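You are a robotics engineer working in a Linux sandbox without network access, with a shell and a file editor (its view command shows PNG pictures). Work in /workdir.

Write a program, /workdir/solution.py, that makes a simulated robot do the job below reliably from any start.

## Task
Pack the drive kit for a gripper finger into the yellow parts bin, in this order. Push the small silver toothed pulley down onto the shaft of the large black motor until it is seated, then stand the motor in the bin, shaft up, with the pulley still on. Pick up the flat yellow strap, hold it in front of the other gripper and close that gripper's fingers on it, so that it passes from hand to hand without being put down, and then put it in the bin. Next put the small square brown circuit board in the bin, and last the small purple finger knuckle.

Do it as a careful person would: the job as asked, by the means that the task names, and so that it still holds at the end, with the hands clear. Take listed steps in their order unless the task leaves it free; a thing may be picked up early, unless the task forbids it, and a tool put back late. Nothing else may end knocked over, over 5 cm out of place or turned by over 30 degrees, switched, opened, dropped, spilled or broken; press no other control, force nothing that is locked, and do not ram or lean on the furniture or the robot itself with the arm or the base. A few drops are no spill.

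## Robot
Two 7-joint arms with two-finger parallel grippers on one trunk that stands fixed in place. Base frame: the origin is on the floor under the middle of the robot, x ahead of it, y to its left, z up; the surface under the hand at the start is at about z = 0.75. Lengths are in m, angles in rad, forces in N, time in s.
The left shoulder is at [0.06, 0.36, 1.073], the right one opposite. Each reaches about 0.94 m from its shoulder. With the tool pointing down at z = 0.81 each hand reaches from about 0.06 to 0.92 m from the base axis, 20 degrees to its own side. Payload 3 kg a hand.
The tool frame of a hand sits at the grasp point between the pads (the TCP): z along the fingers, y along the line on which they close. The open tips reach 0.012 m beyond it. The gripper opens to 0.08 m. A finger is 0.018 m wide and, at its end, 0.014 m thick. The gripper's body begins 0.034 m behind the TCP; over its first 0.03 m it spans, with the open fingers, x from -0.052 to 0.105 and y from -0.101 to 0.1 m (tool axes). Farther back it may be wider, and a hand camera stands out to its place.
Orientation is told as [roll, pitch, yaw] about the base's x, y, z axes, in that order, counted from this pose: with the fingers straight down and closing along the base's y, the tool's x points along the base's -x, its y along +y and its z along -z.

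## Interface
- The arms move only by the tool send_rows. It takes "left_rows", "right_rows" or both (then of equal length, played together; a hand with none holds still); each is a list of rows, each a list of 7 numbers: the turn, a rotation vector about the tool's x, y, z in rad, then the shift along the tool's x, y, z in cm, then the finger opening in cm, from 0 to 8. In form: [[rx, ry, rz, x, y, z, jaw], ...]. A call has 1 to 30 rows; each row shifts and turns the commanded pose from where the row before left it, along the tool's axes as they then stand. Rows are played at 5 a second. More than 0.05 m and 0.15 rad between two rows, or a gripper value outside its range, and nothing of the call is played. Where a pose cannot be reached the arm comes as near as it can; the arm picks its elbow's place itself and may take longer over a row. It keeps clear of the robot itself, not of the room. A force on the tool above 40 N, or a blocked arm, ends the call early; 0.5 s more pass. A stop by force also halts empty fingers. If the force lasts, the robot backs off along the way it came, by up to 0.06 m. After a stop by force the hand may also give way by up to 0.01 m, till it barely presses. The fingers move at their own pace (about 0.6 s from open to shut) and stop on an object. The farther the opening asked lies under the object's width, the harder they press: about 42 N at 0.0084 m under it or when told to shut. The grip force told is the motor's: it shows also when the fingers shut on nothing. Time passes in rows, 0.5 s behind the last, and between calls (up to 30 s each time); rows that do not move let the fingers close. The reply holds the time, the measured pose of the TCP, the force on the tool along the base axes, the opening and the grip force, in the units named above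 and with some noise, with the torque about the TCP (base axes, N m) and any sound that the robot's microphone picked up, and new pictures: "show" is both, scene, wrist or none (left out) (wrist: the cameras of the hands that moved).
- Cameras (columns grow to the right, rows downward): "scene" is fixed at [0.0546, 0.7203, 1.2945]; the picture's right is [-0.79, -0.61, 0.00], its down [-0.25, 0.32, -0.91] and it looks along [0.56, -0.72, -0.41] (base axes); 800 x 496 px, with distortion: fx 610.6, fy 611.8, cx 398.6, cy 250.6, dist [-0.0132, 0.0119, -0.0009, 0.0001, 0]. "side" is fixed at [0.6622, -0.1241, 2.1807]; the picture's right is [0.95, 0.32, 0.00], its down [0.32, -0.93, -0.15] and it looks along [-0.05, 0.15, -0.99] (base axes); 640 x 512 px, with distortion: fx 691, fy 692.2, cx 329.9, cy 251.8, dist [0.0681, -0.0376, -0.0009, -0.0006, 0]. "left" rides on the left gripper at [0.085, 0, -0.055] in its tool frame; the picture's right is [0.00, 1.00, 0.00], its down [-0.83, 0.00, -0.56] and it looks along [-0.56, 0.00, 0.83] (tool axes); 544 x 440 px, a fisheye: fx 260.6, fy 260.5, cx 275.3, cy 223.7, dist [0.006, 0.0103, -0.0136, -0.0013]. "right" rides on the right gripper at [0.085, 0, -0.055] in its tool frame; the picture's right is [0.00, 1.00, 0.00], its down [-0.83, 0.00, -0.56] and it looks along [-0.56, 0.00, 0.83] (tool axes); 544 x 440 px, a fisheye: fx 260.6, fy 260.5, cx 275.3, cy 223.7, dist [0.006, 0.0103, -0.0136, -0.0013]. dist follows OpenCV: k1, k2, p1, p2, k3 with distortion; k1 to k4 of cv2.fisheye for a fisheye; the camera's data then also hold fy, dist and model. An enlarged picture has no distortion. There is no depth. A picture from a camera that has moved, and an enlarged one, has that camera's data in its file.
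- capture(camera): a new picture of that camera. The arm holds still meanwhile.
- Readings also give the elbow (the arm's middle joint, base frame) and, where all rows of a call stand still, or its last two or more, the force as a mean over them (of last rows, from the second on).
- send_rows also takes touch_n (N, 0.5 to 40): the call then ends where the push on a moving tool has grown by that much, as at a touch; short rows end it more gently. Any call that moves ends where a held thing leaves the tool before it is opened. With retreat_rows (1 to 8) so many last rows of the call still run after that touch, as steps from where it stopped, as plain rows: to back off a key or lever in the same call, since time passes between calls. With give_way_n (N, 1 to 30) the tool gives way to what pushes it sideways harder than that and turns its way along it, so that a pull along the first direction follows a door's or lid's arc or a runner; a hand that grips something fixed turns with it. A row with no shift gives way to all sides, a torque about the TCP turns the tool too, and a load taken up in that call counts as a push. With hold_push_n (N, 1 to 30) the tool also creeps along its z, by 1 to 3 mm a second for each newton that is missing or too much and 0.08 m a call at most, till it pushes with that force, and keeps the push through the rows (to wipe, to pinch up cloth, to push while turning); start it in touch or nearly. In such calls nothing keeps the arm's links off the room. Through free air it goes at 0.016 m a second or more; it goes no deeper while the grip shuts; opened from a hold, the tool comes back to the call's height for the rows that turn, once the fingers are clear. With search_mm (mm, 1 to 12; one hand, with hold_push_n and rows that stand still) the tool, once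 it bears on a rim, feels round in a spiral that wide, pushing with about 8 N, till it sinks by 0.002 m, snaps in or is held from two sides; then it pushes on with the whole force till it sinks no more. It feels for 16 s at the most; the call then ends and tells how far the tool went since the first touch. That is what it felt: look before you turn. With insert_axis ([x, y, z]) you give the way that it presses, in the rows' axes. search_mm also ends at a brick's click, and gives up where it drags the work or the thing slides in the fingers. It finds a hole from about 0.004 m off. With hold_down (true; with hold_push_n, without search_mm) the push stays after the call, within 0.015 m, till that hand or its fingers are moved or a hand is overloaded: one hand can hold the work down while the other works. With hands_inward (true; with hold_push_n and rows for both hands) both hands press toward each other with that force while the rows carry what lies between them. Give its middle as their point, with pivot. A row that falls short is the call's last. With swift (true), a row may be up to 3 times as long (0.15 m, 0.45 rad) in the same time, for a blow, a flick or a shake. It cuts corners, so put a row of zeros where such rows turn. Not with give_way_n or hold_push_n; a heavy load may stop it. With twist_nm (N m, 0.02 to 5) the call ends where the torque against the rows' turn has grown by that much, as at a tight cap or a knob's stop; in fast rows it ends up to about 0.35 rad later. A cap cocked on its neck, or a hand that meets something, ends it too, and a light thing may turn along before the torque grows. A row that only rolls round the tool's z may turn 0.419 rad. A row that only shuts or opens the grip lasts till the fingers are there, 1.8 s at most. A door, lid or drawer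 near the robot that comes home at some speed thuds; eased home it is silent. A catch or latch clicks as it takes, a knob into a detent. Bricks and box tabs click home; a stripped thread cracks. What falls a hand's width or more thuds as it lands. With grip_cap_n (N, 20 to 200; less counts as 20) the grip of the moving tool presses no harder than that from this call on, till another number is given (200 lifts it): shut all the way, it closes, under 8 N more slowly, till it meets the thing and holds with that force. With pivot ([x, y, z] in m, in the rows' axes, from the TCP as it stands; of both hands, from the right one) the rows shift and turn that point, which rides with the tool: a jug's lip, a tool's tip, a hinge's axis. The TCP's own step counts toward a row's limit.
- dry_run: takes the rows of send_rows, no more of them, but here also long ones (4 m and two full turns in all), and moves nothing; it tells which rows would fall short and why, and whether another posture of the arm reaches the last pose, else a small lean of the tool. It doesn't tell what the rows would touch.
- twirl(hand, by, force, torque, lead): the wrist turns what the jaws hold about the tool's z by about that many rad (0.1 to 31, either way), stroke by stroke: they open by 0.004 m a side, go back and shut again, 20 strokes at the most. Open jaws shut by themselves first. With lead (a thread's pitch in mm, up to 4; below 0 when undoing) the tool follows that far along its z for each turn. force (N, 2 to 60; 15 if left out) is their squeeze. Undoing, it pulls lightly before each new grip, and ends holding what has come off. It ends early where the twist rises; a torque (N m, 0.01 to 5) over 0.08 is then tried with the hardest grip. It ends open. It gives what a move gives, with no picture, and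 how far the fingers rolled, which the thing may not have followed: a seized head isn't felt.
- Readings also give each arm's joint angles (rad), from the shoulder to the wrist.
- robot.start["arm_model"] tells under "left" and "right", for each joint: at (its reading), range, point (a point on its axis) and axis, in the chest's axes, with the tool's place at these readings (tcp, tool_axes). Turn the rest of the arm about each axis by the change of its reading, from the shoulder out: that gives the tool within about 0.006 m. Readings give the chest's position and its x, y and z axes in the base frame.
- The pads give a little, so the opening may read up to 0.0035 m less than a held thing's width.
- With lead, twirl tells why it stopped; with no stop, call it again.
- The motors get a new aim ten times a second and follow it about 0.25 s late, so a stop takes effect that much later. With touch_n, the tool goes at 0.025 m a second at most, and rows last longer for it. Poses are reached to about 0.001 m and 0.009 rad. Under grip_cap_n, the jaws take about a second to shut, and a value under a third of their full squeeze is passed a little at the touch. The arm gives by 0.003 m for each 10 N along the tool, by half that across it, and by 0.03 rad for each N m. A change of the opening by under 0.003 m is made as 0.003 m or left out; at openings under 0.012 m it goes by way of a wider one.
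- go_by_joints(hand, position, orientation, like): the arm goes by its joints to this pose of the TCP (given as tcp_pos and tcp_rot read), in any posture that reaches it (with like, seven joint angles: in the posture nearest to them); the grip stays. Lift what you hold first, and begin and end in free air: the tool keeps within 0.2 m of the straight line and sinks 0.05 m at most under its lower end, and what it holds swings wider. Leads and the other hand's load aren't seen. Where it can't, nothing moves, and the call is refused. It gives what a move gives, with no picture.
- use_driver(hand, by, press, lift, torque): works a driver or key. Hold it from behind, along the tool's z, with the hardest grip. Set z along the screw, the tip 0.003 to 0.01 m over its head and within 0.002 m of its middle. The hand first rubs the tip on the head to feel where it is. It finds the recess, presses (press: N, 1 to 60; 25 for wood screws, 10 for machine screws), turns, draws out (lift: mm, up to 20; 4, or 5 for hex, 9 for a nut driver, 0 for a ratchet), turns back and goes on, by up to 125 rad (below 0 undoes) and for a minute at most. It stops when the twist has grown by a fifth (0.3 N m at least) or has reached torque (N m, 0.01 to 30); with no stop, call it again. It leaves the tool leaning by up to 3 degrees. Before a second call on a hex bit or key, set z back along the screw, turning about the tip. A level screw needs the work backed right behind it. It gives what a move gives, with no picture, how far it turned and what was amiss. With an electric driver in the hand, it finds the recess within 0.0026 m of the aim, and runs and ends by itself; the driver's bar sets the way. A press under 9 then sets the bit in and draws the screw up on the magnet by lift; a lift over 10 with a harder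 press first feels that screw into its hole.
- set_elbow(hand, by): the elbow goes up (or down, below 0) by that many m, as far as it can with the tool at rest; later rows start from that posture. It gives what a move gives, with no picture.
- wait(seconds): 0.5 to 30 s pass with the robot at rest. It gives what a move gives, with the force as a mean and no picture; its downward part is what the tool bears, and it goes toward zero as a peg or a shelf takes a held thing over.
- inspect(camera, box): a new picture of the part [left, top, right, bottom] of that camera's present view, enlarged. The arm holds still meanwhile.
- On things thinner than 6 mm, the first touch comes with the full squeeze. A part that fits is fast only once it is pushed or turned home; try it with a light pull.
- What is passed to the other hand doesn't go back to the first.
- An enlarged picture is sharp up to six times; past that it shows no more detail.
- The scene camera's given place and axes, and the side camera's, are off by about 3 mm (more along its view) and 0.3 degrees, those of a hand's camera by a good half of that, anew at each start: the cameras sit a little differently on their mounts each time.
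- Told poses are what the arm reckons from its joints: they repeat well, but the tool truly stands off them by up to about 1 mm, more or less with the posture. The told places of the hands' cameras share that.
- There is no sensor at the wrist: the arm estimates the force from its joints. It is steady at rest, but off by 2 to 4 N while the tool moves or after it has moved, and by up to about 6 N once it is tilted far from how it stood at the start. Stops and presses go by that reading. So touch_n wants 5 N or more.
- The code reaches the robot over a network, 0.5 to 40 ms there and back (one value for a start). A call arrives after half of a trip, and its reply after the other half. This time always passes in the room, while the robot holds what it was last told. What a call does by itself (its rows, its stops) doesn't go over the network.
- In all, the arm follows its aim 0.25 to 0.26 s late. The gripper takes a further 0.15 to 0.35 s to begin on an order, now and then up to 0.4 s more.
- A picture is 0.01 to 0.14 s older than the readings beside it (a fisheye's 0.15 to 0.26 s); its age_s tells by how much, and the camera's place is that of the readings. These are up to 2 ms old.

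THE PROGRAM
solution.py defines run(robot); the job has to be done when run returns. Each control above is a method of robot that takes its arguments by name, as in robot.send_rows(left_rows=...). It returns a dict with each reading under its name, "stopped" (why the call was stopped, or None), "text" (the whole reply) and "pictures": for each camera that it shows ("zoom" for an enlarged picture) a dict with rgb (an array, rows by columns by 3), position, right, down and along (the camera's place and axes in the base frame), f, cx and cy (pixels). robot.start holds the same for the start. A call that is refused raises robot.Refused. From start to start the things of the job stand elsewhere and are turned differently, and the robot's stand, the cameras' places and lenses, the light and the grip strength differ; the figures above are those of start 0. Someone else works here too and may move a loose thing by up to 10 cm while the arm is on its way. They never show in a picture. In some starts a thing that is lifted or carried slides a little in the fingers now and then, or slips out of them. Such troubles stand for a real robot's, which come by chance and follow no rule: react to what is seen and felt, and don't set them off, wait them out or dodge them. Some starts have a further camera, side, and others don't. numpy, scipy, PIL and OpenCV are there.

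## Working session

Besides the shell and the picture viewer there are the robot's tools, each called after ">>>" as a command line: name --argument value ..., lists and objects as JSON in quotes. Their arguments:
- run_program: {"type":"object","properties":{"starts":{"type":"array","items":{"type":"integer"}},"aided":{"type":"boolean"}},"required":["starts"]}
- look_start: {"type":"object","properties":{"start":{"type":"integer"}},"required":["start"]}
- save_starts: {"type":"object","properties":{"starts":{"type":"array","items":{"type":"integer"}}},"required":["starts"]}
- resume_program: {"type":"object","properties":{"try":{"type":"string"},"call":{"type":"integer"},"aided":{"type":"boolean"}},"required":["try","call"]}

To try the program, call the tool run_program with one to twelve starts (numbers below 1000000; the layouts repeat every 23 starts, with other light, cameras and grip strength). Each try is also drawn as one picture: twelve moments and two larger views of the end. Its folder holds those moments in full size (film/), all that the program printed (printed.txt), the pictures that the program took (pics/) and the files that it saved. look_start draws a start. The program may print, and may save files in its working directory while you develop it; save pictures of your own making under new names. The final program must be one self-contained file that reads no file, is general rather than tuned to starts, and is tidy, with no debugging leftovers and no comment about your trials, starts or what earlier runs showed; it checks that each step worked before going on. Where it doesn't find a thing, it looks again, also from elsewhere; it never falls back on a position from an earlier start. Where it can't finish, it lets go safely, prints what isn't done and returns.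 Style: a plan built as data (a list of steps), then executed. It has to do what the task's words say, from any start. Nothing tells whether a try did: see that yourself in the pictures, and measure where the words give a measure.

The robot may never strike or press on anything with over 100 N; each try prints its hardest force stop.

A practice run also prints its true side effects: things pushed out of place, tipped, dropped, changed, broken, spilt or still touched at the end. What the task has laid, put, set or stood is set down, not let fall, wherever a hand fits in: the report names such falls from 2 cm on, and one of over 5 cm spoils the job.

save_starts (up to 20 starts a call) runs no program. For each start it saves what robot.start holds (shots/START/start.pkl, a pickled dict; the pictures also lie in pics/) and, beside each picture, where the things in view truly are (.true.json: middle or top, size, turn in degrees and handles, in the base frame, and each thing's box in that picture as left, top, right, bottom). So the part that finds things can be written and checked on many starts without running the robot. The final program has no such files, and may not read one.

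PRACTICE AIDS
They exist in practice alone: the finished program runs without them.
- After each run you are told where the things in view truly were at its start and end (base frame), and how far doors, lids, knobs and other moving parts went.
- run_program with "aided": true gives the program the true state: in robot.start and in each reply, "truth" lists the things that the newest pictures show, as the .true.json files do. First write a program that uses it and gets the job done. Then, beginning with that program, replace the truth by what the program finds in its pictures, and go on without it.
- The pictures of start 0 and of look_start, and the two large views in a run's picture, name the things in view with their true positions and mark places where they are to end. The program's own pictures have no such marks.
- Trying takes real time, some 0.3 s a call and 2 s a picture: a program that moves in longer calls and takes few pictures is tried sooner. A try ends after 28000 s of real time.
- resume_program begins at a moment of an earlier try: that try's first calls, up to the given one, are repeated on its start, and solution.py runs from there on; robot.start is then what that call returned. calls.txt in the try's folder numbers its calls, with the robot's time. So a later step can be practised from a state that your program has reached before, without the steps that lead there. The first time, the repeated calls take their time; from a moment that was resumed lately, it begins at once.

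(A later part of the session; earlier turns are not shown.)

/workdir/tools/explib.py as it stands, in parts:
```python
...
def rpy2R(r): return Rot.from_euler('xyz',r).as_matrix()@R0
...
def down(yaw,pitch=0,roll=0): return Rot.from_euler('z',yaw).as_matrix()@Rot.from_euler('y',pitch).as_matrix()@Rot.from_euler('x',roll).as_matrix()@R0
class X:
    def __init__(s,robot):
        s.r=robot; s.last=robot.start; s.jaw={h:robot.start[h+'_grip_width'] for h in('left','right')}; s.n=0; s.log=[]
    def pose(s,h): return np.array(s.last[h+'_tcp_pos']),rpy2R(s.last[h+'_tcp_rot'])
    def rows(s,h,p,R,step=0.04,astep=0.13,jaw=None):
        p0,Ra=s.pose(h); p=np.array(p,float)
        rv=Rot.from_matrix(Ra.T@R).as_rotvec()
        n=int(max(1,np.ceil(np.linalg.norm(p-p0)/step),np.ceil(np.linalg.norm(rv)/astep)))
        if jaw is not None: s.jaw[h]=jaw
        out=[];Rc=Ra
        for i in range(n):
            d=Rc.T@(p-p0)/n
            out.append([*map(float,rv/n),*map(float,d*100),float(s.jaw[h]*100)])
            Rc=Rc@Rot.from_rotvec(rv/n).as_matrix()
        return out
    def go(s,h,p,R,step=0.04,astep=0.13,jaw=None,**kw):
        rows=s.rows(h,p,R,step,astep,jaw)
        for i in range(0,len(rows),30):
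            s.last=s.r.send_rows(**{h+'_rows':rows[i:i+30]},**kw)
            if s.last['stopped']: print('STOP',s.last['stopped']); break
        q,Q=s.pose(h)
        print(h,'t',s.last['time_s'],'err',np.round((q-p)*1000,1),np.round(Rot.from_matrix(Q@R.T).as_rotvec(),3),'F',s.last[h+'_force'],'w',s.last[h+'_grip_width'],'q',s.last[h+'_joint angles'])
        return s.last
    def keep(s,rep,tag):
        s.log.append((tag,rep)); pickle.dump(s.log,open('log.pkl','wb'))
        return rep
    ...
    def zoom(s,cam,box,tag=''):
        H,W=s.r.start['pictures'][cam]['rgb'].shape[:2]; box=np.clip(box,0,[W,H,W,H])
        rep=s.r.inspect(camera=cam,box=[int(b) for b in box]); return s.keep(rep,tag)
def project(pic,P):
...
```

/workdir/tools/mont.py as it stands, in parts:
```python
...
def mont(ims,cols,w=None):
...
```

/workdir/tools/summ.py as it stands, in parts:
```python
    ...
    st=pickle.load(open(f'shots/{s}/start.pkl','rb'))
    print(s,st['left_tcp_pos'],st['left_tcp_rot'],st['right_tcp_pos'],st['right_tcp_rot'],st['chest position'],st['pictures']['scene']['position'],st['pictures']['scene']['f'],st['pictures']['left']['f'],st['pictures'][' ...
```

View /workdir/v/a.png

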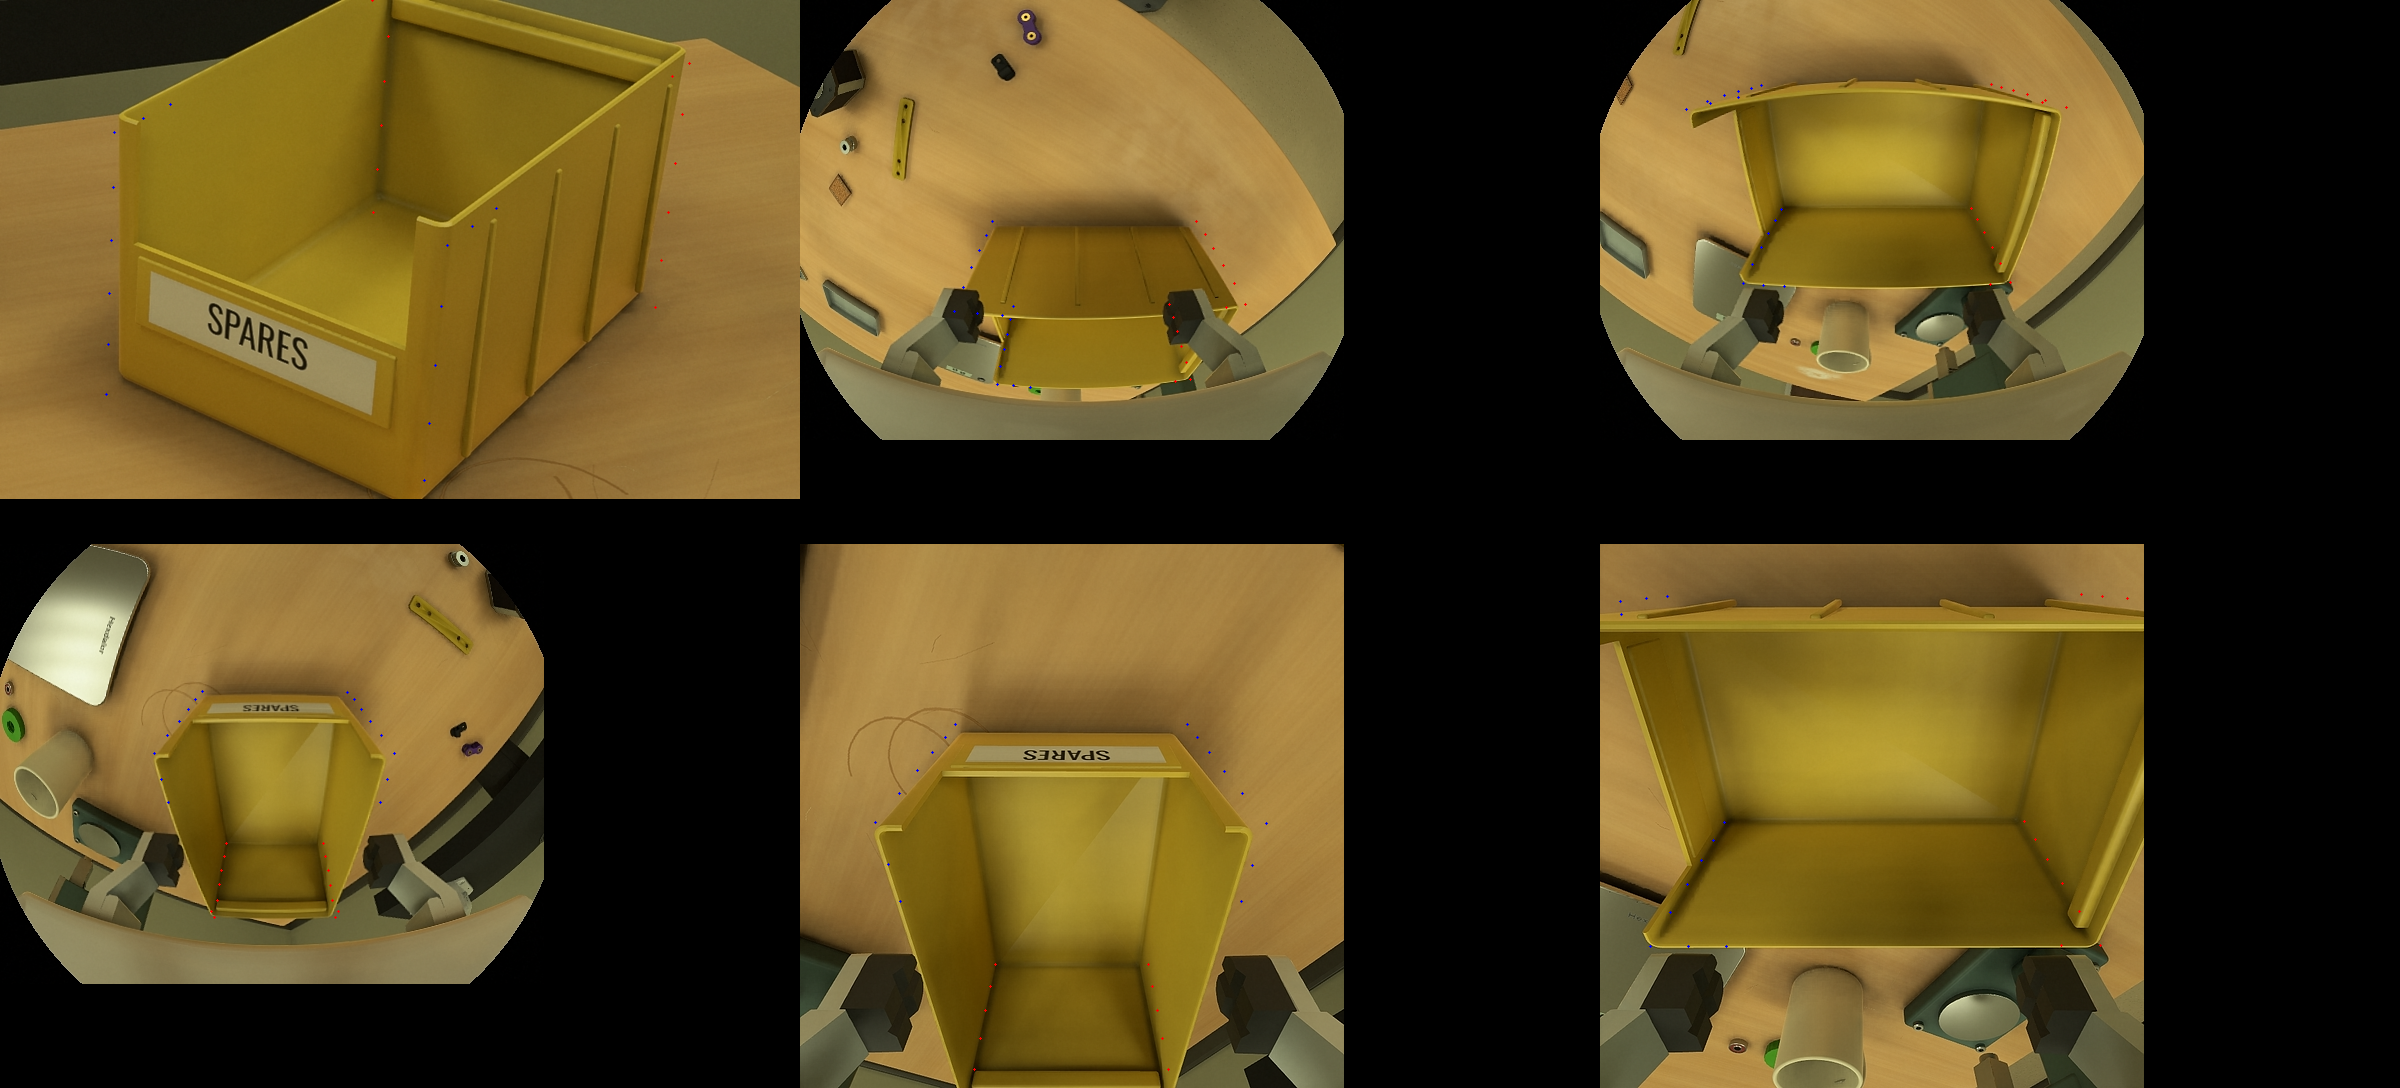

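```bash
cd /workdir; cat >> tools/explib.py <<'E'
def rays(pic,uv):
    uv=np.asarray(uv,float); x=(uv[...,0]-pic['cx'])/pic['f']; y=(uv[...,1]-pic['cy'])/pic.get('fy',pic['f'])
    z=np.ones_like(x)
    if pic.get('model')=='fisheye':
        k=pic['dist']; rd=np.hypot(x,y); th=rd.copy()
        for _ in range(8):
            t2=th*th; th=rd/(1+t2*(k[0]+t2*(k[1]+t2*(k[2]+t2*k[3]))))
        s=np.sin(th)/np.maximum(rd,1e-12); x,y,z=x*s,y*s,np.cos(th)
    d=x[...,None]*pic['right']+y[...,None]*pic['down']+z[...,None]*pic['along']
    return d/np.linalg.norm(d,axis=-1,keepdims=True)
def onplane(pic,uv,z):
    d=rays(pic,uv); return pic['position']+d*((z-pic['position'][2])/d[...,2])[...,None]
E
cat > tools/a3.py <<'E'
import sys; sys.path.insert(0,'/workdir/tools')
from explib import *
L=[list(r['pictures'].values())[0] for t,r in pickle.load(open('runs/005_start4/log.pkl','rb')) if t.startswith('bin')]
c=np.array([0.645,0.244,0.75]);Rz=Rot.from_euler('z',31,degrees=True).as_matrix()
def f(name,i,off,uv,ax,val):
    pic=L[i]; d=Rz.T@rays(pic,np.array(uv)-off); o=Rz.T@(pic['position']-c); t=(val-o[ax])/d[ax]; print(name,np.round((o+t*d)*1000,1))
A=(800,544);B=(1600,544)
f('rim front L',6,A,(876,832),2,.125);f('rim front R',6,A,(1252,832),2,.125);f('ret L',6,A,(902,828),2,.125);f('ret R',6,A,(1226,828),2,.125);f('ret out',6,A,(890,825),2,.125);f('ret in',6,A,(890,831),2,.125)
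f('frontwall top out',6,A,(1066,771),1,-.1135);f('frontwall top in',6,A,(1066,777),1,-.1105);f('bottom',6,A,(1066,733),2,0)
f('floor rear',6,A,(995,965),2,.004);f('floor rear',6,A,(1141,966),2,.004)
f('far rim out',4,B,(1870,946),2,.125);f('near rim out',4,B,(1870,624),2,.125);f('near rim in',4,B,(1870,631),2,.125)
f('far rear corner',4,B,(2100,942),2,.125);f('far front corner',4,B,(1644,934),2,.125)
f('floor',4,B,(1727,822),2,.004);f('floor',4,B,(2022,822),2,.004)
f('frontwall top',4,B,(1692,864),1,-.111);f('frontwall top',4,B,(1620,643),1,-.111)
f('ledge',4,B,(2069,915),0,.062);f('ledge',4,B,(2078,925),0,.062);f('ledge',4,B,(2089,928),0,.062)
L=pickle.load(open('runs/003_start4/log.pkl','rb'))
Z={t:list(r['pictures'].values())[0] for t,r in L}
p=Z['motorz'];o=(544,0)
for n,uv,z in [('boss l',(735,292),.8025),('boss r',(992,292),.8025),('boss top',(863,191),.8025),('boss bot',(863,396),.8025),('top l',(824,406),.819),('top r',(909,406),.819),('top t',(866,375),.819),('top b',(866,438),.819),('corner',(834,520),.801),('corner',(934,514),.801),('corner',(553,356),.801)]:
    print(n,np.round(onplane(p,np.array(uv)-o,z)*1000,1))
p=Z['pulleyz'];o=(1632,0)
for n,uv,z in [('l',(1856,404),.766),('r',(2006,404),.766),('t',(1931,344),.766),('b',(1931,463),.766),('bore l',(1897,405),.766),('bore r',(1966,405),.766),('hub top',(1931,270),.75)]:
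    print(n,np.round(onplane(p,np.array(uv)-o,z)*1000,1))
E
python3 tools/a3.py
```

```text
rim front L [  75.8 -113.1  125. ]
rim front R [ -70.8 -113.3  125. ]
ret L [  65.2 -114.9  125. ]
ret R [ -60.3 -115.1  125. ]
ret out [  69.5 -116.3  125. ]
ret in [  70.2 -113.5  125. ]
frontwall top out [   2.5 -113.5   66.5]
frontwall top in [   2.5 -110.5   67.3]
bottom [   3.4 -111.6    0. ]
floor rear [ 73.8 113.9   4. ]
floor rear [-67.4 115.2   4. ]
far rim out [ 75.4  -2.1 125. ]
near rim out [-71.9  -0.9 125. ]
near rim in [-70.   -0.9 125. ]
far rear corner [ 72.7 116.9 125. ]
far front corner [  66.1 -117.5  125. ]
floor [  72.5 -113.5    4. ]
floor [ 73.3 114.3   4. ]
frontwall top [  60.5 -111.    73.4]
frontwall top [ -60.3 -111.    72.5]
ledge [ 62.  101.6 116.2]
ledge [ 62.  103.2 123.3]
ledge [ 62.  107.8 125.4]
boss l [ 554.  -144.3  802.5]
boss r [ 554.  -118.   802.5]
boss top [ 541.6 -131.4  802.5]
boss bot [ 568.3 -131.   802.5]
top l [ 554.6 -135.2  819. ]
top r [ 554.6 -127.3  819. ]
top t [ 550.8 -131.4  819. ]
top b [ 558.7 -131.2  819. ]
corner [ 589.1 -134.   801. ]
corner [ 588.1 -122.3  801. ]
corner [ 563.9 -164.4  801. ]
l [ 634.  -105.6  766. ]
r [634.  -87.9 766. ]
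t [625.4 -96.9 766. ]
b [643.  -96.7 766. ]
bore l [ 634.2 -100.8  766. ]
bore r [634.2 -92.6 766. ]
hub top [625.3 -96.7 750. ]
```

```bash
cd /workdir; cat > tools/a4.py <<'E'
import sys; sys.path.insert(0,'/workdir/tools')
from explib import *; from mont import mont
L=pickle.load(open('runs/005_start4/log.pkl','rb'))
ims=[]
al=np.array([-.56,0,.83]);dn=np.array([-.83,0,-.56]);rt=np.array([0,1.,0])
import itertools
def boxedges(c,A,h):
    P=[c+A.T@(np.array(s)*h) for s in itertools.product((-1,1),repeat=3)]
    return [(P[i],P[j]) for i in range(8) for j in range(i) if bin(i^j).count('1')==1]
E=boxedges(np.array([.085,0,-.055])-al*0.016,np.array([al,dn,rt]),np.array([.014,.014,.014]))+boxedges(np.array([-.040,0,-.074]),np.eye(3),np.array([.012,.017,.02]))
for tag,rep in L:
    if not tag.startswith('yaw'): continue
    pic=rep['pictures']['zoom']; im=cv2.resize(cv2.convertScaleAbs(pic['rgb'][...,::-1],alpha=1.8),None,fx=2,fy=2,interpolation=cv2.INTER_CUBIC)
    p=np.array([0.58,-0.03,0.90]);R=down(float(tag[3:]))
    for a,b in E:
        u=project(pic,np.array([p+R@a,p+R@b]))*2+.5; cv2.line(im,tuple(np.round(u[0]).astype(int)),tuple(np.round(u[1]).astype(int)),(0,0,255),1)
    u=project(pic,p+R@[0,0,.012])*2+.5; cv2.circle(im,tuple(np.round(u).astype(int)),3,(0,255,0),-1)
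    ims.append(im[400:880,400:1200])
cv2.imwrite('v/a.png',mont([ims[i] for i in (0,2,5,3)],2))
E
python3 tools/a4.py
```

```text
(no output)
```

View /workdir/v/a.png

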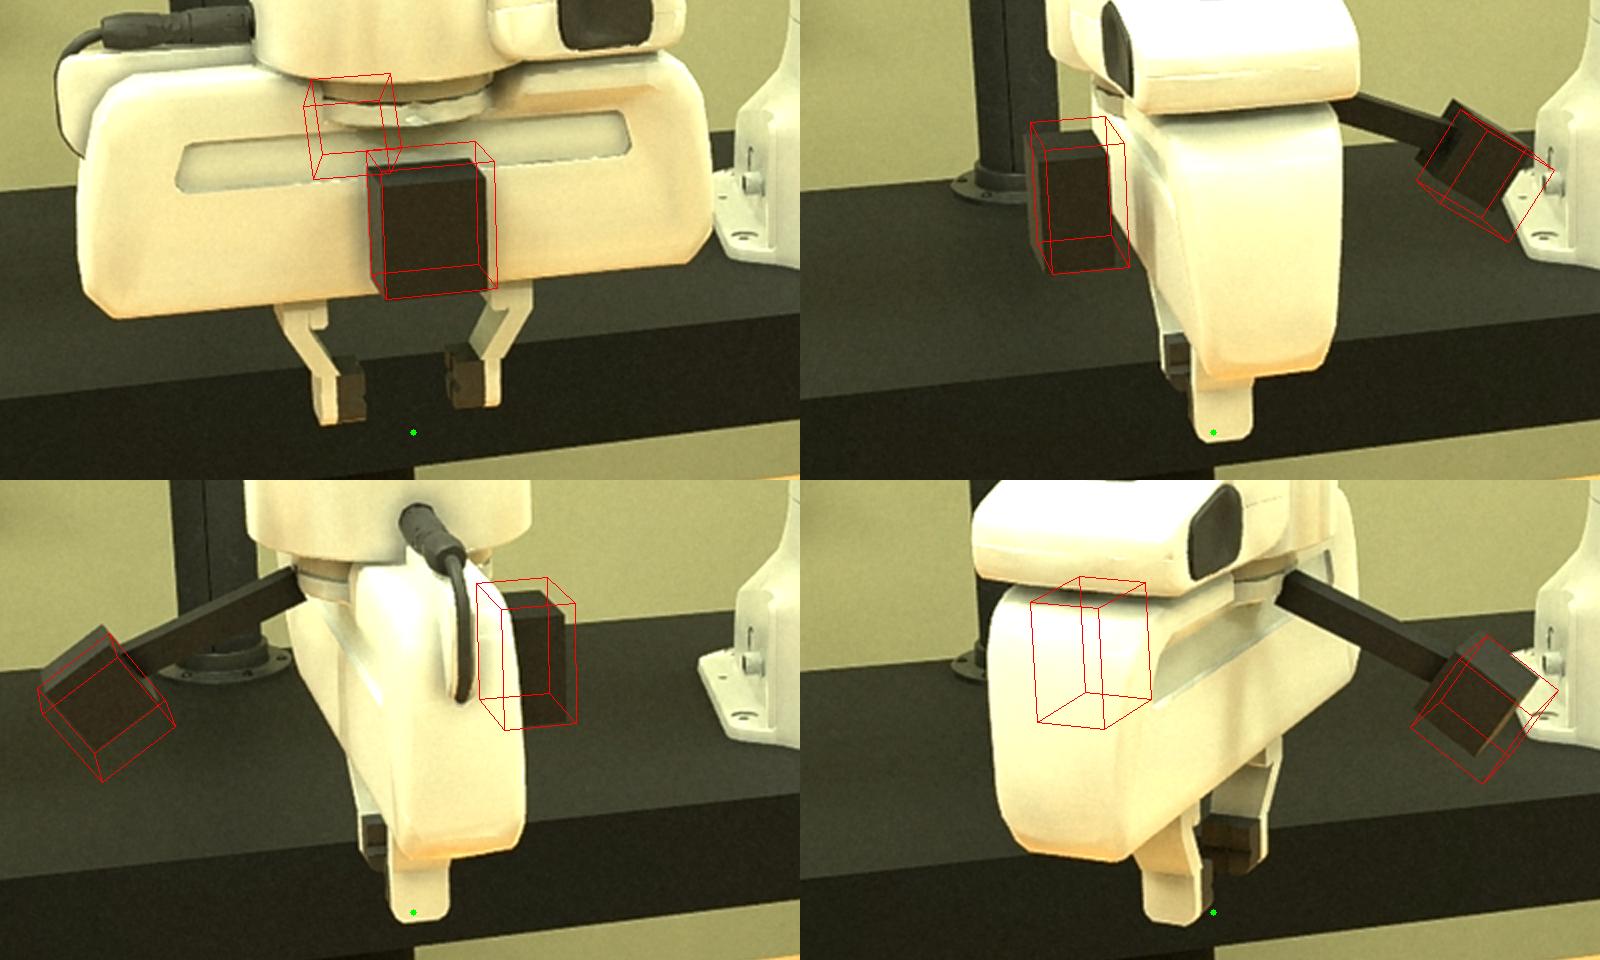

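```bash
cd /workdir; cat > tools/fit.py <<'E'
import sys; sys.path.insert(0,'/workdir/tools')
from explib import *
import itertools
from scipy.optimize import differential_evolution
def shell(corners,step=0.004):
    c=np.array(corners,float).reshape(2,2,2,3)
    n=[max(2,int(np.ceil(np.linalg.norm(np.diff(c,axis=a),axis=-1).max()/step))+1) for a in range(3)]
    g=np.stack(np.meshgrid(*[np.linspace(0,1,k) for k in n],indexing='ij'),-1).reshape(-1,3)
    g=g[((g==0)|(g==1)).any(1)]
    w=[np.stack([1-g[:,a],g[:,a]],1) for a in range(3)]
    return np.einsum('ni,nj,nk,ijkd->nd',*w,c)
def box(lo,hi,step=0.004): return shell(list(itertools.product(*zip(lo,hi))),step)
al=np.array([-.56,0,.83]);dn=np.array([-.83,0,-.56]);rt=np.array([0,1.,0])
def hand(w,step=0.005):
    P=[shell([[sx*(0.020 if z>-.05 else 0.0316),y,z] for sx in(-1,1) for y in(-.104,.101) for z in(-.034,-.1)],step)]
    P.append(box([-.014,-.104,-.127],[.014,-.04,-.1],step))
    P.append(box([-.052,-.018,-.097],[-.03,.018,-.055],step))
    P.append(np.array([.085,0,-.055])-al*0.015+box([-.0135]*3,[.0135]*3,0.003)@np.array([al,dn,rt]))
    P.append(shell([[x,y,z+dz] for x,z in((.025,-.108),(.085,-.076)) for y in(-.005,.005) for dz in(-.006,.006)],0.003))
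    P.append(box([-.043,0,-.152],[.043,.092,-.1],step))
    a=np.linspace(0,2*np.pi,48,endpoint=False)
    P.append(np.array([[.046*np.cos(t),.046*np.sin(t),z] for t in a for z in np.arange(-.1,-.22,-step)]))
    for s in(-1,1):
        P.append(box([-.009,s*w/2,-.008],[.009,s*(w/2+.014),.012],0.004))
        P.append(box([-.0105,s*w/2,-.034],[.0105,s*(w/2+.026),-.015],0.005))
    return np.vstack(P)
BIN=[([-.075,-.1175,0],[-.0695,.1175,.125]),([.0695,-.1175,0],[.075,.1175,.125]),([-.075,.112,0],[.075,.1175,.125]),([-.075,.101,.108],[.075,.1175,.125]),([-.075,-.1175,0],[.075,-.111,.072]),([-.075,-.1175,0],[-.061,-.111,.125]),([.061,-.1175,0],[.075,-.111,.125]),([-1,-1,-1],[1,1,.004])]
def sdf(P,B):
    d=np.full(len(P),9.)
    for lo,hi in B:
        q=np.maximum(np.array(lo)-P,P-np.array(hi)); d=np.minimum(d,np.linalg.norm(np.maximum(q,0),axis=1)+np.minimum(q.max(1),0))
    return d
if __name__=='__main__':
  for name,w,z,free in [('motor',0.07,0.049,0),('motor',0.07,0.045,0),('small',0.044,0.05,1),('small',0.044,0.04,1),('small',0.044,0.035,1),('small',0.044,0.03,1),('small',0.044,0.022,1)]:
    H=hand(w,0.007)
    for yaw0 in (0,np.pi):
        def cost(v):
            R=down(yaw0+v[2],v[3],v[4]*free); p=np.array([v[0],v[1],z]); P=H@R.T+p
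            P=P[P[:,2]<.15]
            c=sdf(P,BIN).min()
            if not free: c=min(c,0.0695-abs(v[0])-0.0285*(abs(np.cos(v[2]))+abs(np.sin(v[2]))*.8))
            return -c
        r=differential_evolution(cost,[(-.06,.06),(-.1,.09),(-.9,.9),(-1,0.1),(-.7,.7)],popsize=12,maxiter=60,seed=1,polish=False,tol=1e-3)
        print(name,z,'clear',round(-r.fun*1000,1),np.round(r.x[:2],3),np.round(np.degrees(r.x[2:]+[yaw0,0,0])),flush=True)
E
time python3 tools/fit.py; python3 -c "
import sys; sys.path.insert(0,'tools')
from explib import *
print(down(0,-0.5).round(2))"
```

```text
motor 0.049 clear 11.0 [-0.025 -0.034] [  3.  -0. -37.]
motor 0.049 clear 11.0 [ 0.025 -0.032] [177.   0.   9.]
motor 0.045 clear 7.0 [-0.026 -0.022] [  4.  -0. -27.]
motor 0.045 clear 7.0 [ 0.024 -0.016] [180.  -0.  -4.]
small 0.05 clear 15.1 [-0.03  -0.021] [ 2.  6. -3.]
small 0.05 clear 15.1 [ 0.03  -0.024] [178.   6.   3.]
small 0.04 clear 8.1 [-0.037 -0.02 ] [ 2.  6. -5.]
small 0.04 clear 8.0 [ 0.037 -0.022] [178.   6.   5.]
small 0.035 clear 4.3 [-0.04  -0.014] [ 1.  6. -5.]
small 0.035 clear 4.2 [ 0.04  -0.028] [179.   5.   6.]
small 0.03 clear -0.3 [-0.038 -0.055] [-0.  1. -0.]
small 0.03 clear 0.2 [ 0.042 -0.045] [178.   6.   9.]
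small 0.022 clear -1.6 [-0.019 -0.045] [ 1. -0. -7.]
small 0.022 clear -1.5 [ 0.02  -0.022] [180.   0.  10.]
[[-0.88  0.    0.48]
 [ 0.    1.    0.  ]
 [-0.48  0.   -0.88]]
real	1m36.143s
user	1m35.681s
sys	0m0.110s
```

```bash
cd /workdir; cat > tools/fit2.py <<'E'
from fit import *
for name,w,z in [('motor',0.07,0.049),('motor',0.07,0.045),('small',0.044,0.04),('small',0.044,0.035),('small',0.044,0.03),('small',0.044,0.025),('small',0.044,0.02)]:
    H=hand(w,0.005); H=H[H[:,2]>-0.19]
    for pitch in (0,8,15,22,30):
        best=None
        for roll in ((0,) if name=='motor' else (0,8,-8)):
            Hr=H@down(0,np.radians(pitch),np.radians(roll)).T+[0,0,z]; Hr=Hr[Hr[:,2]<.145]
            for x in np.arange(-.056,-.01,.002):
                for y in (-.05,-.02,-.005):
                    c=sdf(Hr+[x,y,0],BIN[:-1]).min()
                    if name=='motor': c=min(c,0.0695-abs(x)-0.0285)
                    if best is None or c>best[0]+1e-4: best=(c,x,y,roll)
        print(name,z,'pitch',pitch,np.round(best[:3],4),best[3],flush=True)
E
cd tools; time python3 fit2.py
```

```text
motor 0.049 pitch 0 [ 0.0099 -0.022  -0.02  ] 0
motor 0.049 pitch 8 [ 0.0079 -0.032  -0.02  ] 0
motor 0.049 pitch 15 [ 0.005 -0.036 -0.005] 0
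motor 0.049 pitch 22 [ 0.0023 -0.038  -0.005 ] 0
motor 0.049 pitch 30 [ 0.002 -0.038 -0.005] 0
motor 0.045 pitch 0 [ 0.007 -0.024 -0.02 ] 0
motor 0.045 pitch 8 [ 0.0044 -0.036  -0.005 ] 0
motor 0.045 pitch 15 [ 0.0021 -0.038  -0.005 ] 0
motor 0.045 pitch 22 [ 0.002 -0.038 -0.005] 0
motor 0.045 pitch 30 [ 0.002 -0.038 -0.005] 0
small 0.04 pitch 0 [ 0.0028 -0.03   -0.005 ] 0
small 0.04 pitch 8 [ 0.007 -0.036 -0.05 ] -8
small 0.04 pitch 15 [ 0.0071 -0.046  -0.02  ] -8
small 0.04 pitch 22 [ 0.0045 -0.05   -0.02  ] -8
small 0.04 pitch 30 [ 0.002 -0.052 -0.005] 0
small 0.035 pitch 0 [ 0.002 -0.036 -0.005] 0
small 0.035 pitch 8 [ 0.0028 -0.036  -0.05  ] -8
small 0.035 pitch 15 [ 0.0037 -0.05   -0.02  ] -8
small 0.035 pitch 22 [ 0.002 -0.054 -0.005] 0
small 0.035 pitch 30 [ 0.002 -0.052 -0.005] 0
small 0.03 pitch 0 [ 0.0008 -0.038  -0.005 ] 0
small 0.03 pitch 8 [ 0.002 -0.05  -0.005] 0
small 0.03 pitch 15 [ 0.002 -0.054 -0.005] 0
small 0.03 pitch 22 [ 0.002 -0.054 -0.005] 0
small 0.03 pitch 30 [ 0.002 -0.052 -0.005] 0
small 0.025 pitch 0 [-0.0016 -0.038  -0.005 ] 0
small 0.025 pitch 8 [ 0.0003 -0.052  -0.005 ] 0
small 0.025 pitch 15 [ 0.0003 -0.056  -0.005 ] 0
small 0.025 pitch 22 [ 0.0005 -0.056  -0.005 ] 0
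small 0.025 pitch 30 [ 0.002 -0.052 -0.005] 0
small 0.02 pitch 0 [-0.0015 -0.012  -0.005 ] 0
small 0.02 pitch 8 [-0.0017 -0.052  -0.005 ] 0
small 0.02 pitch 15 [-0.0017 -0.056  -0.005 ] 0
small 0.02 pitch 22 [-0.0018 -0.054  -0.005 ] 0
small 0.02 pitch 30 [-0.0013 -0.044  -0.005 ] 0
real	0m14.725s
user	0m14.506s
sys	0m0.399s
```

```bash
cd /workdir; python3 - <<'E'
s=open('tools/explib.py').read()
s=s.replace("s.n=0; s.log=[]","s.n=0; s.log=[]; s.cmd={h:s.pose(h) for h in s.jaw}")
s=s.replace("p0,Ra=s.pose(h); p=np.array(p,float)","p0,Ra=s.cmd[h]; p=np.array(p,float)")
s=s.replace("        q,Q=s.pose(h)\n","        q,Q=s.pose(h); s.cmd[h]=(q,Q) if s.last['stopped'] or kw else (np.array(p,float),R)\n")
s=s.replace("    def keep(","""    def wait(s,h,t=0.5):
        s.last=s.r.wait(seconds=t); q,Q=s.pose(h); p,R=s.cmd[h]
        print(' wait',h,'p',q,'err',np.round((q-p)*1000,1),np.round(Rot.from_matrix(Q@R.T).as_rotvec(),3),'F',s.last[h+'_force'],'w',s.last[h+'_grip_width'],s.last[h+'_grasp_force'])
    def grip(s,h,w,**kw):
        s.jaw[h]=w; s.last=s.r.send_rows(**{h+'_rows':[[0,0,0,0,0,0,w*100]]},**kw); print(' grip',h,s.last['time_s'],s.last[h+'_grip_width'],s.last[h+'_grasp_force'],s.last['stopped'])
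    def at(s,h,P,half,tag=''):
        pic=dict(s.r.start['pictures'][h])
        if h in s.jaw:
            q,Q=s.pose(h); pic.update(position=q+Q@[.085,0,-.055],right=Q@[0,1,0],down=Q@[-.827,0,-.562],along=Q@[-.562,0,.827])
        u,v=project(pic,np.array(P)); return s.zoom(h,[u-half,v-half,u+half,v+half],tag)
    def keep(""")
s=s.replace("s.log.append((tag,rep))","rep['state']={k:v for k,v in s.last.items() if k not in('pictures','truth')}; s.log.append((tag,rep))")
open('tools/explib.py','w').write(s)
E
cat > solution.py <<'E'
import sys; sys.path.insert(0,'/workdir/tools')
from explib import *
def tr(rep,*names):
    for t in rep.get('truth',[]):
        if any(n in t['name'] for n in names): print('   T',{k:v for k,v in t.items() if k in('name','centre','yaw','tilt','foot_top_z','now')})
def run(robot):
    x=X(robot)
    P=np.array([0.5,0.1,1.05])
    x.go('left',P,down(0),jaw=0.02); x.wait('left'); x.wait('left')
    R=down(np.pi/2,-np.radians(55.8)); 
    cam=P+[-0.03,-0.40,0.06]
    x.go('right',cam-R@[.085,0,-.055],R); x.wait('right'); x.wait('right')
    x.at('right',P+[-0.03,0,0.06],70,'side')
    x.go('right',[0.5,-0.2,1.0],down(0))
    x.go('left',[0.45,0.35,1.1],down(0),jaw=0.08)
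    pu=np.array([0.63,-0.1,0.758]); sh=np.array([0.556,-0.133,0.819]); R=down(0.4)
    x.go('right',pu+[0,0,0.1],R,jaw=0.035); x.wait('right')
    R=down(0.4+0.0)
    x.go('right',pu+[0,0,0.035],R); x.wait('right'); x.at('right',pu,45,'pul')
    x.go('right',pu+[0,0,0.006],R,step=0.01); x.wait('right')
    x.grip('right',0.0); x.wait('right')
    x.go('right',pu+[0,0,0.09],R); x.wait('right'); tr(x.at('right',pu+[0,0,0.085],45,'held'),'pulley')
    x.go('right',sh+[0,0,0.03],R); x.wait('right'); tr(x.at('right',sh+[0,0,0.01],60,'above'),'pulley')
    x.go('right',sh+[0,0,0.017],R); x.wait('right'); tr(x.at('right',sh+[0,0,0.005],50,'above'),'pulley')
    for i in range(3):
        x.last=robot.send_rows(right_rows=[[0]*7]*10,hold_push_n=[8,15,30][i]); print(x.last['text'][:900].replace('\n',' | ').split('left_tcp_pos')[0], x.last['right_tcp_pos'],x.last['right_force'],x.last['stopped'],[k for k in x.last if 'left' not in k and 'right' not in k])
        tr(x.at('right',sh+[0,0,-0.005],50,'push'),'pulley','motor')
    x.cmd['right']=x.pose('right')
    x.grip('right',0.035); x.go('right',sh+[0,0,0.04],R); x.wait('right');tr(x.at('right',sh+[0,0,-0.005],50,'after'),'pulley','motor')
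E
```

```text
(no output)
```

>>> run_program --starts '[4]' --aided true

```text
start 4: the program ran to its end; ended at 43 s after 37 calls; force stops 0; side effects: none; picture: runs/006_start4/film.png
truly, at the start (base frame, m): large stepper motor shaft middle [0.556, -0.133, 0.809], turned to -0.0 degrees (shut 0.0, open 360.0); large stepper motor middle [0.553, -0.136, 0.775], turned -130.0 degrees; spares bin top [0.645, 0.244, 0.754], turned 31.0 degrees; yellow motor strap middle [0.596, -0.025, 0.752], turned 8.0 degrees; parts bin middle [0.645, 0.244, 0.812], turned 31.0 degrees; brown prototype board middle [0.71, -0.117, 0.752], turned -122.0 degrees; small purple finger knuckle middle [0.442, 0.053, 0.756], turned -135.0 degrees; boom signal wire middle [0.685, -0.333, 0.98]; boom servo wire middle [0.697, -0.338, 0.966]; boom forearm middle [0.667, -0.408, 1.056], turned to 0.0 degrees (shut 0.0, open 25.0); camera head middle [0.793, -0.263, 1.034], turned to 0.0 degrees (shut 0.0, open 40.0); boom video cable middle [0.731, -0.344, 0.98]; camera head lead middle [0.776, -0.312, 1.01]; lens focus ring middle [0.822, -0.227, 1.041], turned to 0.0 degrees (shut 0.0, open 120.0); boom upper link middle [0.662, -0.439, 0.987], turned to -0.0 degrees (shut 0.0, open 20.0); press lever middle [0.766, 0.53, 1.031], turned to -0.0 degrees (shut 0.0, open 125.0)
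truly, at the end (base frame, m): large stepper motor shaft middle [0.556, -0.133, 0.809], turned to 0.8 degrees (shut 0.0, open 360.0); large stepper motor middle [0.553, -0.136, 0.775], turned -130.0 degrees; spares bin top [0.645, 0.244, 0.754], turned 31.0 degrees; yellow motor strap middle [0.596, -0.025, 0.752], turned 8.0 degrees; parts bin middle [0.645, 0.244, 0.812], turned 31.0 degrees; brown prototype board middle [0.71, -0.117, 0.752], turned -122.0 degrees; small purple finger knuckle middle [0.442, 0.053, 0.756], turned -135.0 degrees; toothed pulley middle [0.556, -0.133, 0.81], turned 94.0 degrees; black cable clip middle [0.484, 0.049, 0.755], turned 63.0 degrees; boom turntable middle [0.707, -0.349, 0.852], turned to -0.0 degrees (shut 0.0, open 20.0); boom signal wire middle [0.685, -0.333, 0.98]; boom servo wire middle [0.697, -0.338, 0.966]; boom video cable middle [0.731, -0.344, 0.98]; short grey cable middle [0.705, -0.41, 0.812]; camera head lead middle [0.776, -0.312, 1.01]; camera head middle [0.793, -0.263, 1.034], turned to 0.0 degrees (shut 0.0, open 40.0)
truly, parts that move: large stepper motor shaft turns from 0 (shut) to 360 (open) degrees: -0 at the start, -0 to 0.8 on the way, 0.8 at the end; boom forearm turns from 0 (shut) to 25 (open) degrees: 0 at the start, 0 to 0 on the way, 0 at the end; camera head turns from 0 (shut) to 40 (open) degrees: 0 at the start, 0 to 0 on the way, 0 at the end; lens focus ring turns from 0 (shut) to 120 (open) degrees: 0 at the start, 0 to 0 on the way, 0 at the end; boom upper link turns from 0 (shut) to 20 (open) degrees: -0 at the start, -0 to -0 on the way, -0 at the end; press lever turns from 0 (shut) to 125 (open) degrees: -0 at the start, -0 to -0 on the way, -0 at the end; boom turntable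 turns from 0 (shut) to 20 (open) degrees: -0 at the start, -0 to -0 on the way, -0 at the end
 'text', 'time_s', 'chest position', 'chest axes', 'truth', 'pictures']
   T {'name': 'large stepper motor shaft', 'centre': [0.556, -0.133, 0.809], 'now': -0.0}
   T {'name': 'large stepper motor', 'centre': [0.553, -0.136, 0.775], 'yaw': -130.0, 'tilt': 0, 'foot_top_z': [0.75, 0.801]}
   T {'name': 'yellow motor strap', 'centre': [0.596, -0.025, 0.752], 'yaw': 8.0, 'tilt': 0, 'foot_top_z': [0.75, 0.754]}
   T {'name': 'toothed pulley', 'centre': [0.557, -0.133, 0.811], 'yaw': 91.0, 'tilt': 0, 'foot_top_z': [0.803, 0.819]}
time_s: 36.6 |  [0.5557, -0.1331, 0.8166] [-3.6, -2.1, 14.9] None ['stopped', 'text', 'time_s', 'chest position', 'chest axes', 'truth', 'pictures']
   T {'name': 'large stepper motor shaft', 'centre': [0.556, -0.133, 0.809], 'now': -0.0}
   T {'name': 'large stepper motor', 'centre': [0.553, -0.136, 0.775], 'yaw': -130.0, 'tilt': 0, 'foot_top_z': [0.75, 0.801]}
   T {'name': 'yellow motor strap', 'centre': [0.596, -0.025, 0.752], 'yaw': 8.0, 'tilt': 0, 'foot_top_z': [0.75, 0.754]}
   T {'name': 'toothed pulley', 'centre': [0.557, -0.133, 0.811], 'yaw': 92.0, 'tilt': 0, 'foot_top_z': [0.803, 0.819]}
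time_s: 39.1 |  [0.5566, -0.1327, 0.8127] [-7.1, -2.5, 30.0] None ['stopped', 'text', 'time_s', 'chest position', 'chest axes', 'heard', 'truth', 'pictures']
   T {'name': 'large stepper motor shaft', 'centre': [0.556, -0.133, 0.809], 'now': 0.8}
   T {'name': 'large stepper motor', 'centre': [0.554, -0.136, 0.775], 'yaw': -130.0, 'tilt': 0, 'foot_top_z': [0.75, 0.801]}
   T {'name': 'yellow motor strap', 'centre': [0.596, -0.025, 0.752], 'yaw': 8.0, 'tilt': 0, 'foot_top_z': [0.75, 0.754]}
   T {'name': 'toothed pulley', 'centre': [0.556, -0.133, 0.81], 'yaw': 94.0, 'tilt': 0, 'foot_top_z': [0.802, 0.818]}
 grip right 41.1 0.0346 0.1 None
right t 42.0 err [ -1.   -0.3 -12.9] [-0.006  0.008  0.001] F [1.3, 1.3, -0.3] w 0.0346 q [0.269, 0.367, 0.155, 2.234, -0.106, 0.559, 0.103]
 wait right p [ 0.5549 -0.1334  0.8459] err [ -1.1  -0.4 -13.1] [-0.006  0.008  0.001] F [1.1, 1.3, -0.3] w 0.0346 0.1
   T {'name': 'large stepper motor shaft', 'centre': [0.556, -0.133, 0.809], 'now': 0.8}
   T {'name': 'large stepper motor', 'centre': [0.553, -0.136, 0.775], 'yaw': -130.0, 'tilt': 0, 'foot_top_z': [0.75, 0.801]}
   T {'name': 'yellow motor strap', 'centre': [0.596, -0.025, 0.752], 'yaw': 8.0, 'tilt': 0, 'foot_top_z': [0.75, 0.754]}
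   T {'name': 'toothed pulley', 'centre': [0.556, -0.133, 0.81], 'yaw': 94.0, 'tilt': 0, 'foot_top_z': [0.802, 0.818]}
```

```bash
cd /workdir; head -c 3000 runs/006_start4/printed.txt | cut -c1-170; python3 - <<'E'
import sys; sys.path.insert(0,'/workdir/tools')
from explib import *; from mont import mont
L=pickle.load(open('runs/006_start4/log.pkl','rb'))
for t,r in L: print(t,r['state'].get('heard'))
ims=[r['pictures']['zoom']['rgb'][...,::-1].copy() for t,r in L]
pic=L[0][1]['pictures']['zoom']; im=cv2.resize(ims[0],None,fx=2,fy=2,interpolation=cv2.INTER_CUBIC)
st=L[0][1]['state']; p=np.array(st['left_tcp_pos']);R=rpy2R(st['left_tcp_rot'])
for a in np.arange(-0.06,0.121,0.01):
    for z in np.arange(0.01,-0.16,-0.01):
        u=project(pic,p+R@[a,0,z])*2+.5; cv2.circle(im,tuple(np.round(u).astype(int)),3 if abs(round(a*100))%5==0 and abs(round(z*100))%5==0 else 1,(0,0,255),-1)
o=mont([ims[i] for i in (1,2,4,8)],2)
cv2.imwrite('v/a.png',np.hstack([im,o]))
E
```

```text
left t 1.7 err [-0.4 -0.3 -0.8] [-0.     0.002  0.004] F [0.6, -0.5, 0.4] w 0.0196 q [0.25, -0.087, 0.279, 2.227, 0.03, 1.002, 0.515]
 wait left p [0.4998 0.1002 1.0495] err [-0.2  0.2 -0.5] [-0.002  0.002  0.004] F [0.4, -0.5, 0.5] w 0.0196 0.1
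 wait left p [0.4998 0.1002 1.0495] err [-0.2  0.2 -0.5] [-0.002  0.002  0.004] F [0.4, -0.6, 0.5] w 0.0196 0.0
right t 7.0 err [-1.   0.1 -0.1] [ 0.002 -0.002 -0.   ] F [2.4, 3.5, -0.6] w 0.0799 q [0.824, -0.572, -0.696, 2.499, 0.721, 1.025, -1.761]
 wait right p [ 0.4693 -0.207   1.149 ] err [-0.7 -0.3 -0.4] [ 0.     0.001 -0.002] F [2.2, 3.0, 0.2] w 0.0799 0.0
 wait right p [ 0.4693 -0.207   1.1491] err [-0.7 -0.3 -0.3] [ 0.     0.001 -0.002] F [2.1, 3.0, 0.1] w 0.0799 0.0
right t 12.3 err [-0.6 -0.7 -0.2] [-0.002  0.     0.   ] F [0.0, 1.4, 0.2] w 0.0799 q [0.237, -0.145, 0.11, 2.433, 0.019, 0.852, 0.333]
left t 15.0 err [ 1.2 -0.4 -0.6] [-0.004  0.     0.   ] F [-0.2, -0.1, -0.4] w 0.0799 q [0.063, -0.504, -0.035, 2.499, -0.014, 1.145, 0.038]
right t 17.5 err [-0.5 -0.4 -0.4] [ 0.    -0.001 -0.004] F [-0.1, 2.0, 1.2] w 0.0347 q [0.288, 0.524, 0.147, 1.927, -0.113, 0.696, 0.105]
 wait right p [ 0.6295 -0.1004  0.8576] err [-0.5 -0.4 -0.4] [ 0.    -0.001 -0.004] F [0.0, 2.0, 1.2] w 0.0347 0.1
right t 19.4 err [ 0.  -1.  -0.3] [ 0.    -0.001 -0.004] F [0.0, 1.2, 1.3] w 0.0347 q [0.302, 0.656, 0.126, 1.904, -0.136, 0.588, 0.119]
 wait right p [ 0.6299 -0.1012  0.7927] err [-0.1 -1.2 -0.3] [ 0.    -0.001 -0.004] F [0.1, 1.4, 1.6] w 0.0347 0.0
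right t 21.5 err [-0.6 -0.7 -0.7] [ 0.     0.    -0.004] F [0.5, 1.0, 1.1] w 0.0347 q [0.311, 0.719, 0.115, 1.885, -0.147, 0.545, 0.126]
 wait right p [ 0.6294 -0.1007  0.7637] err [-0.6 -0.7 -0.3] [ 0.    -0.001 -0.004] F [0.5, 0.8, 1.2] w 0.0347 0.1
 grip right 24.4 0.0167 41.6 None
 wait right p [ 0.6294 -0.1007  0.7637] err [-0.6 -0.7 -0.3] [ 0.    -0.001 -0.004] F [0.6, 0.9, 1.3] w 0.0167 41.6
right t 26.6 err [-0.5  0.1 -0.5] [ 0.    -0.001 -0.004] F [1.5, 1.2, 1.1] w 0.0167 q [0.291, 0.545, 0.143, 1.925, -0.117, 0.679, 0.108]
 wait right p [ 0.6293 -0.1002  0.8469] err [-0.7 -0.2 -1.1] [ 0.    -0.001 -0.004] F [1.6, 1.2, 1.1] w 0.0167 41.9
   T {'name': 'toothed pulley', 'centre': [0.63, -0.1, 0.841], 'yaw': 91.0, 'tilt': 0, 'foot_top_z': [0.833, 0.849]}
right t 28.8 err [-0.2 -0.2 -1.1] [ 0.    -0.001 -0.004] F [1.2, 1.2, -0.4] w 0.0167 q [0.267, 0.36, 0.155, 2.241, -0.105, 0.546, 0.106]
 wait right p [ 0.5555 -0.1332  0.8482] err [-0.5 -0.2 -0.8] [ 0.    -0.001 -0.004] F [1.5, 0.6, 0.1] w 0.0167 42.1
   T {'name': 'toothed pulley', 'centre': [0.556, -0.133, 0.842], 'yaw': 91.0, 'tilt': 0, 'foot_top_z': [0.834, 0.85]}
right t 30.5 err [-0.4 -0.1 -0.3] [ 0.    -0.001 -0.004] F [0.0, 0.3, 0.6] w 0.0167 q [0.272, 0.387, 0.148, 2.239, -0.113, 0.52, 0.112]
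 wait right p [ 0.5555 -0.1332  0.8357] err [-0.5 -0.2 -0.3] [ 0.    -0.001 -0.004] F [-0.1, 0.2, 0.6] w 0.0167 42.4
   T {'name': 'toothed pulley', 'centre': [0.556, -0.133, 0.83], 'yaw': 91.0, 'tilt': 0, 'foot
side None
pul None
held None
above None
above None
push None
push None
push snap
after None
```

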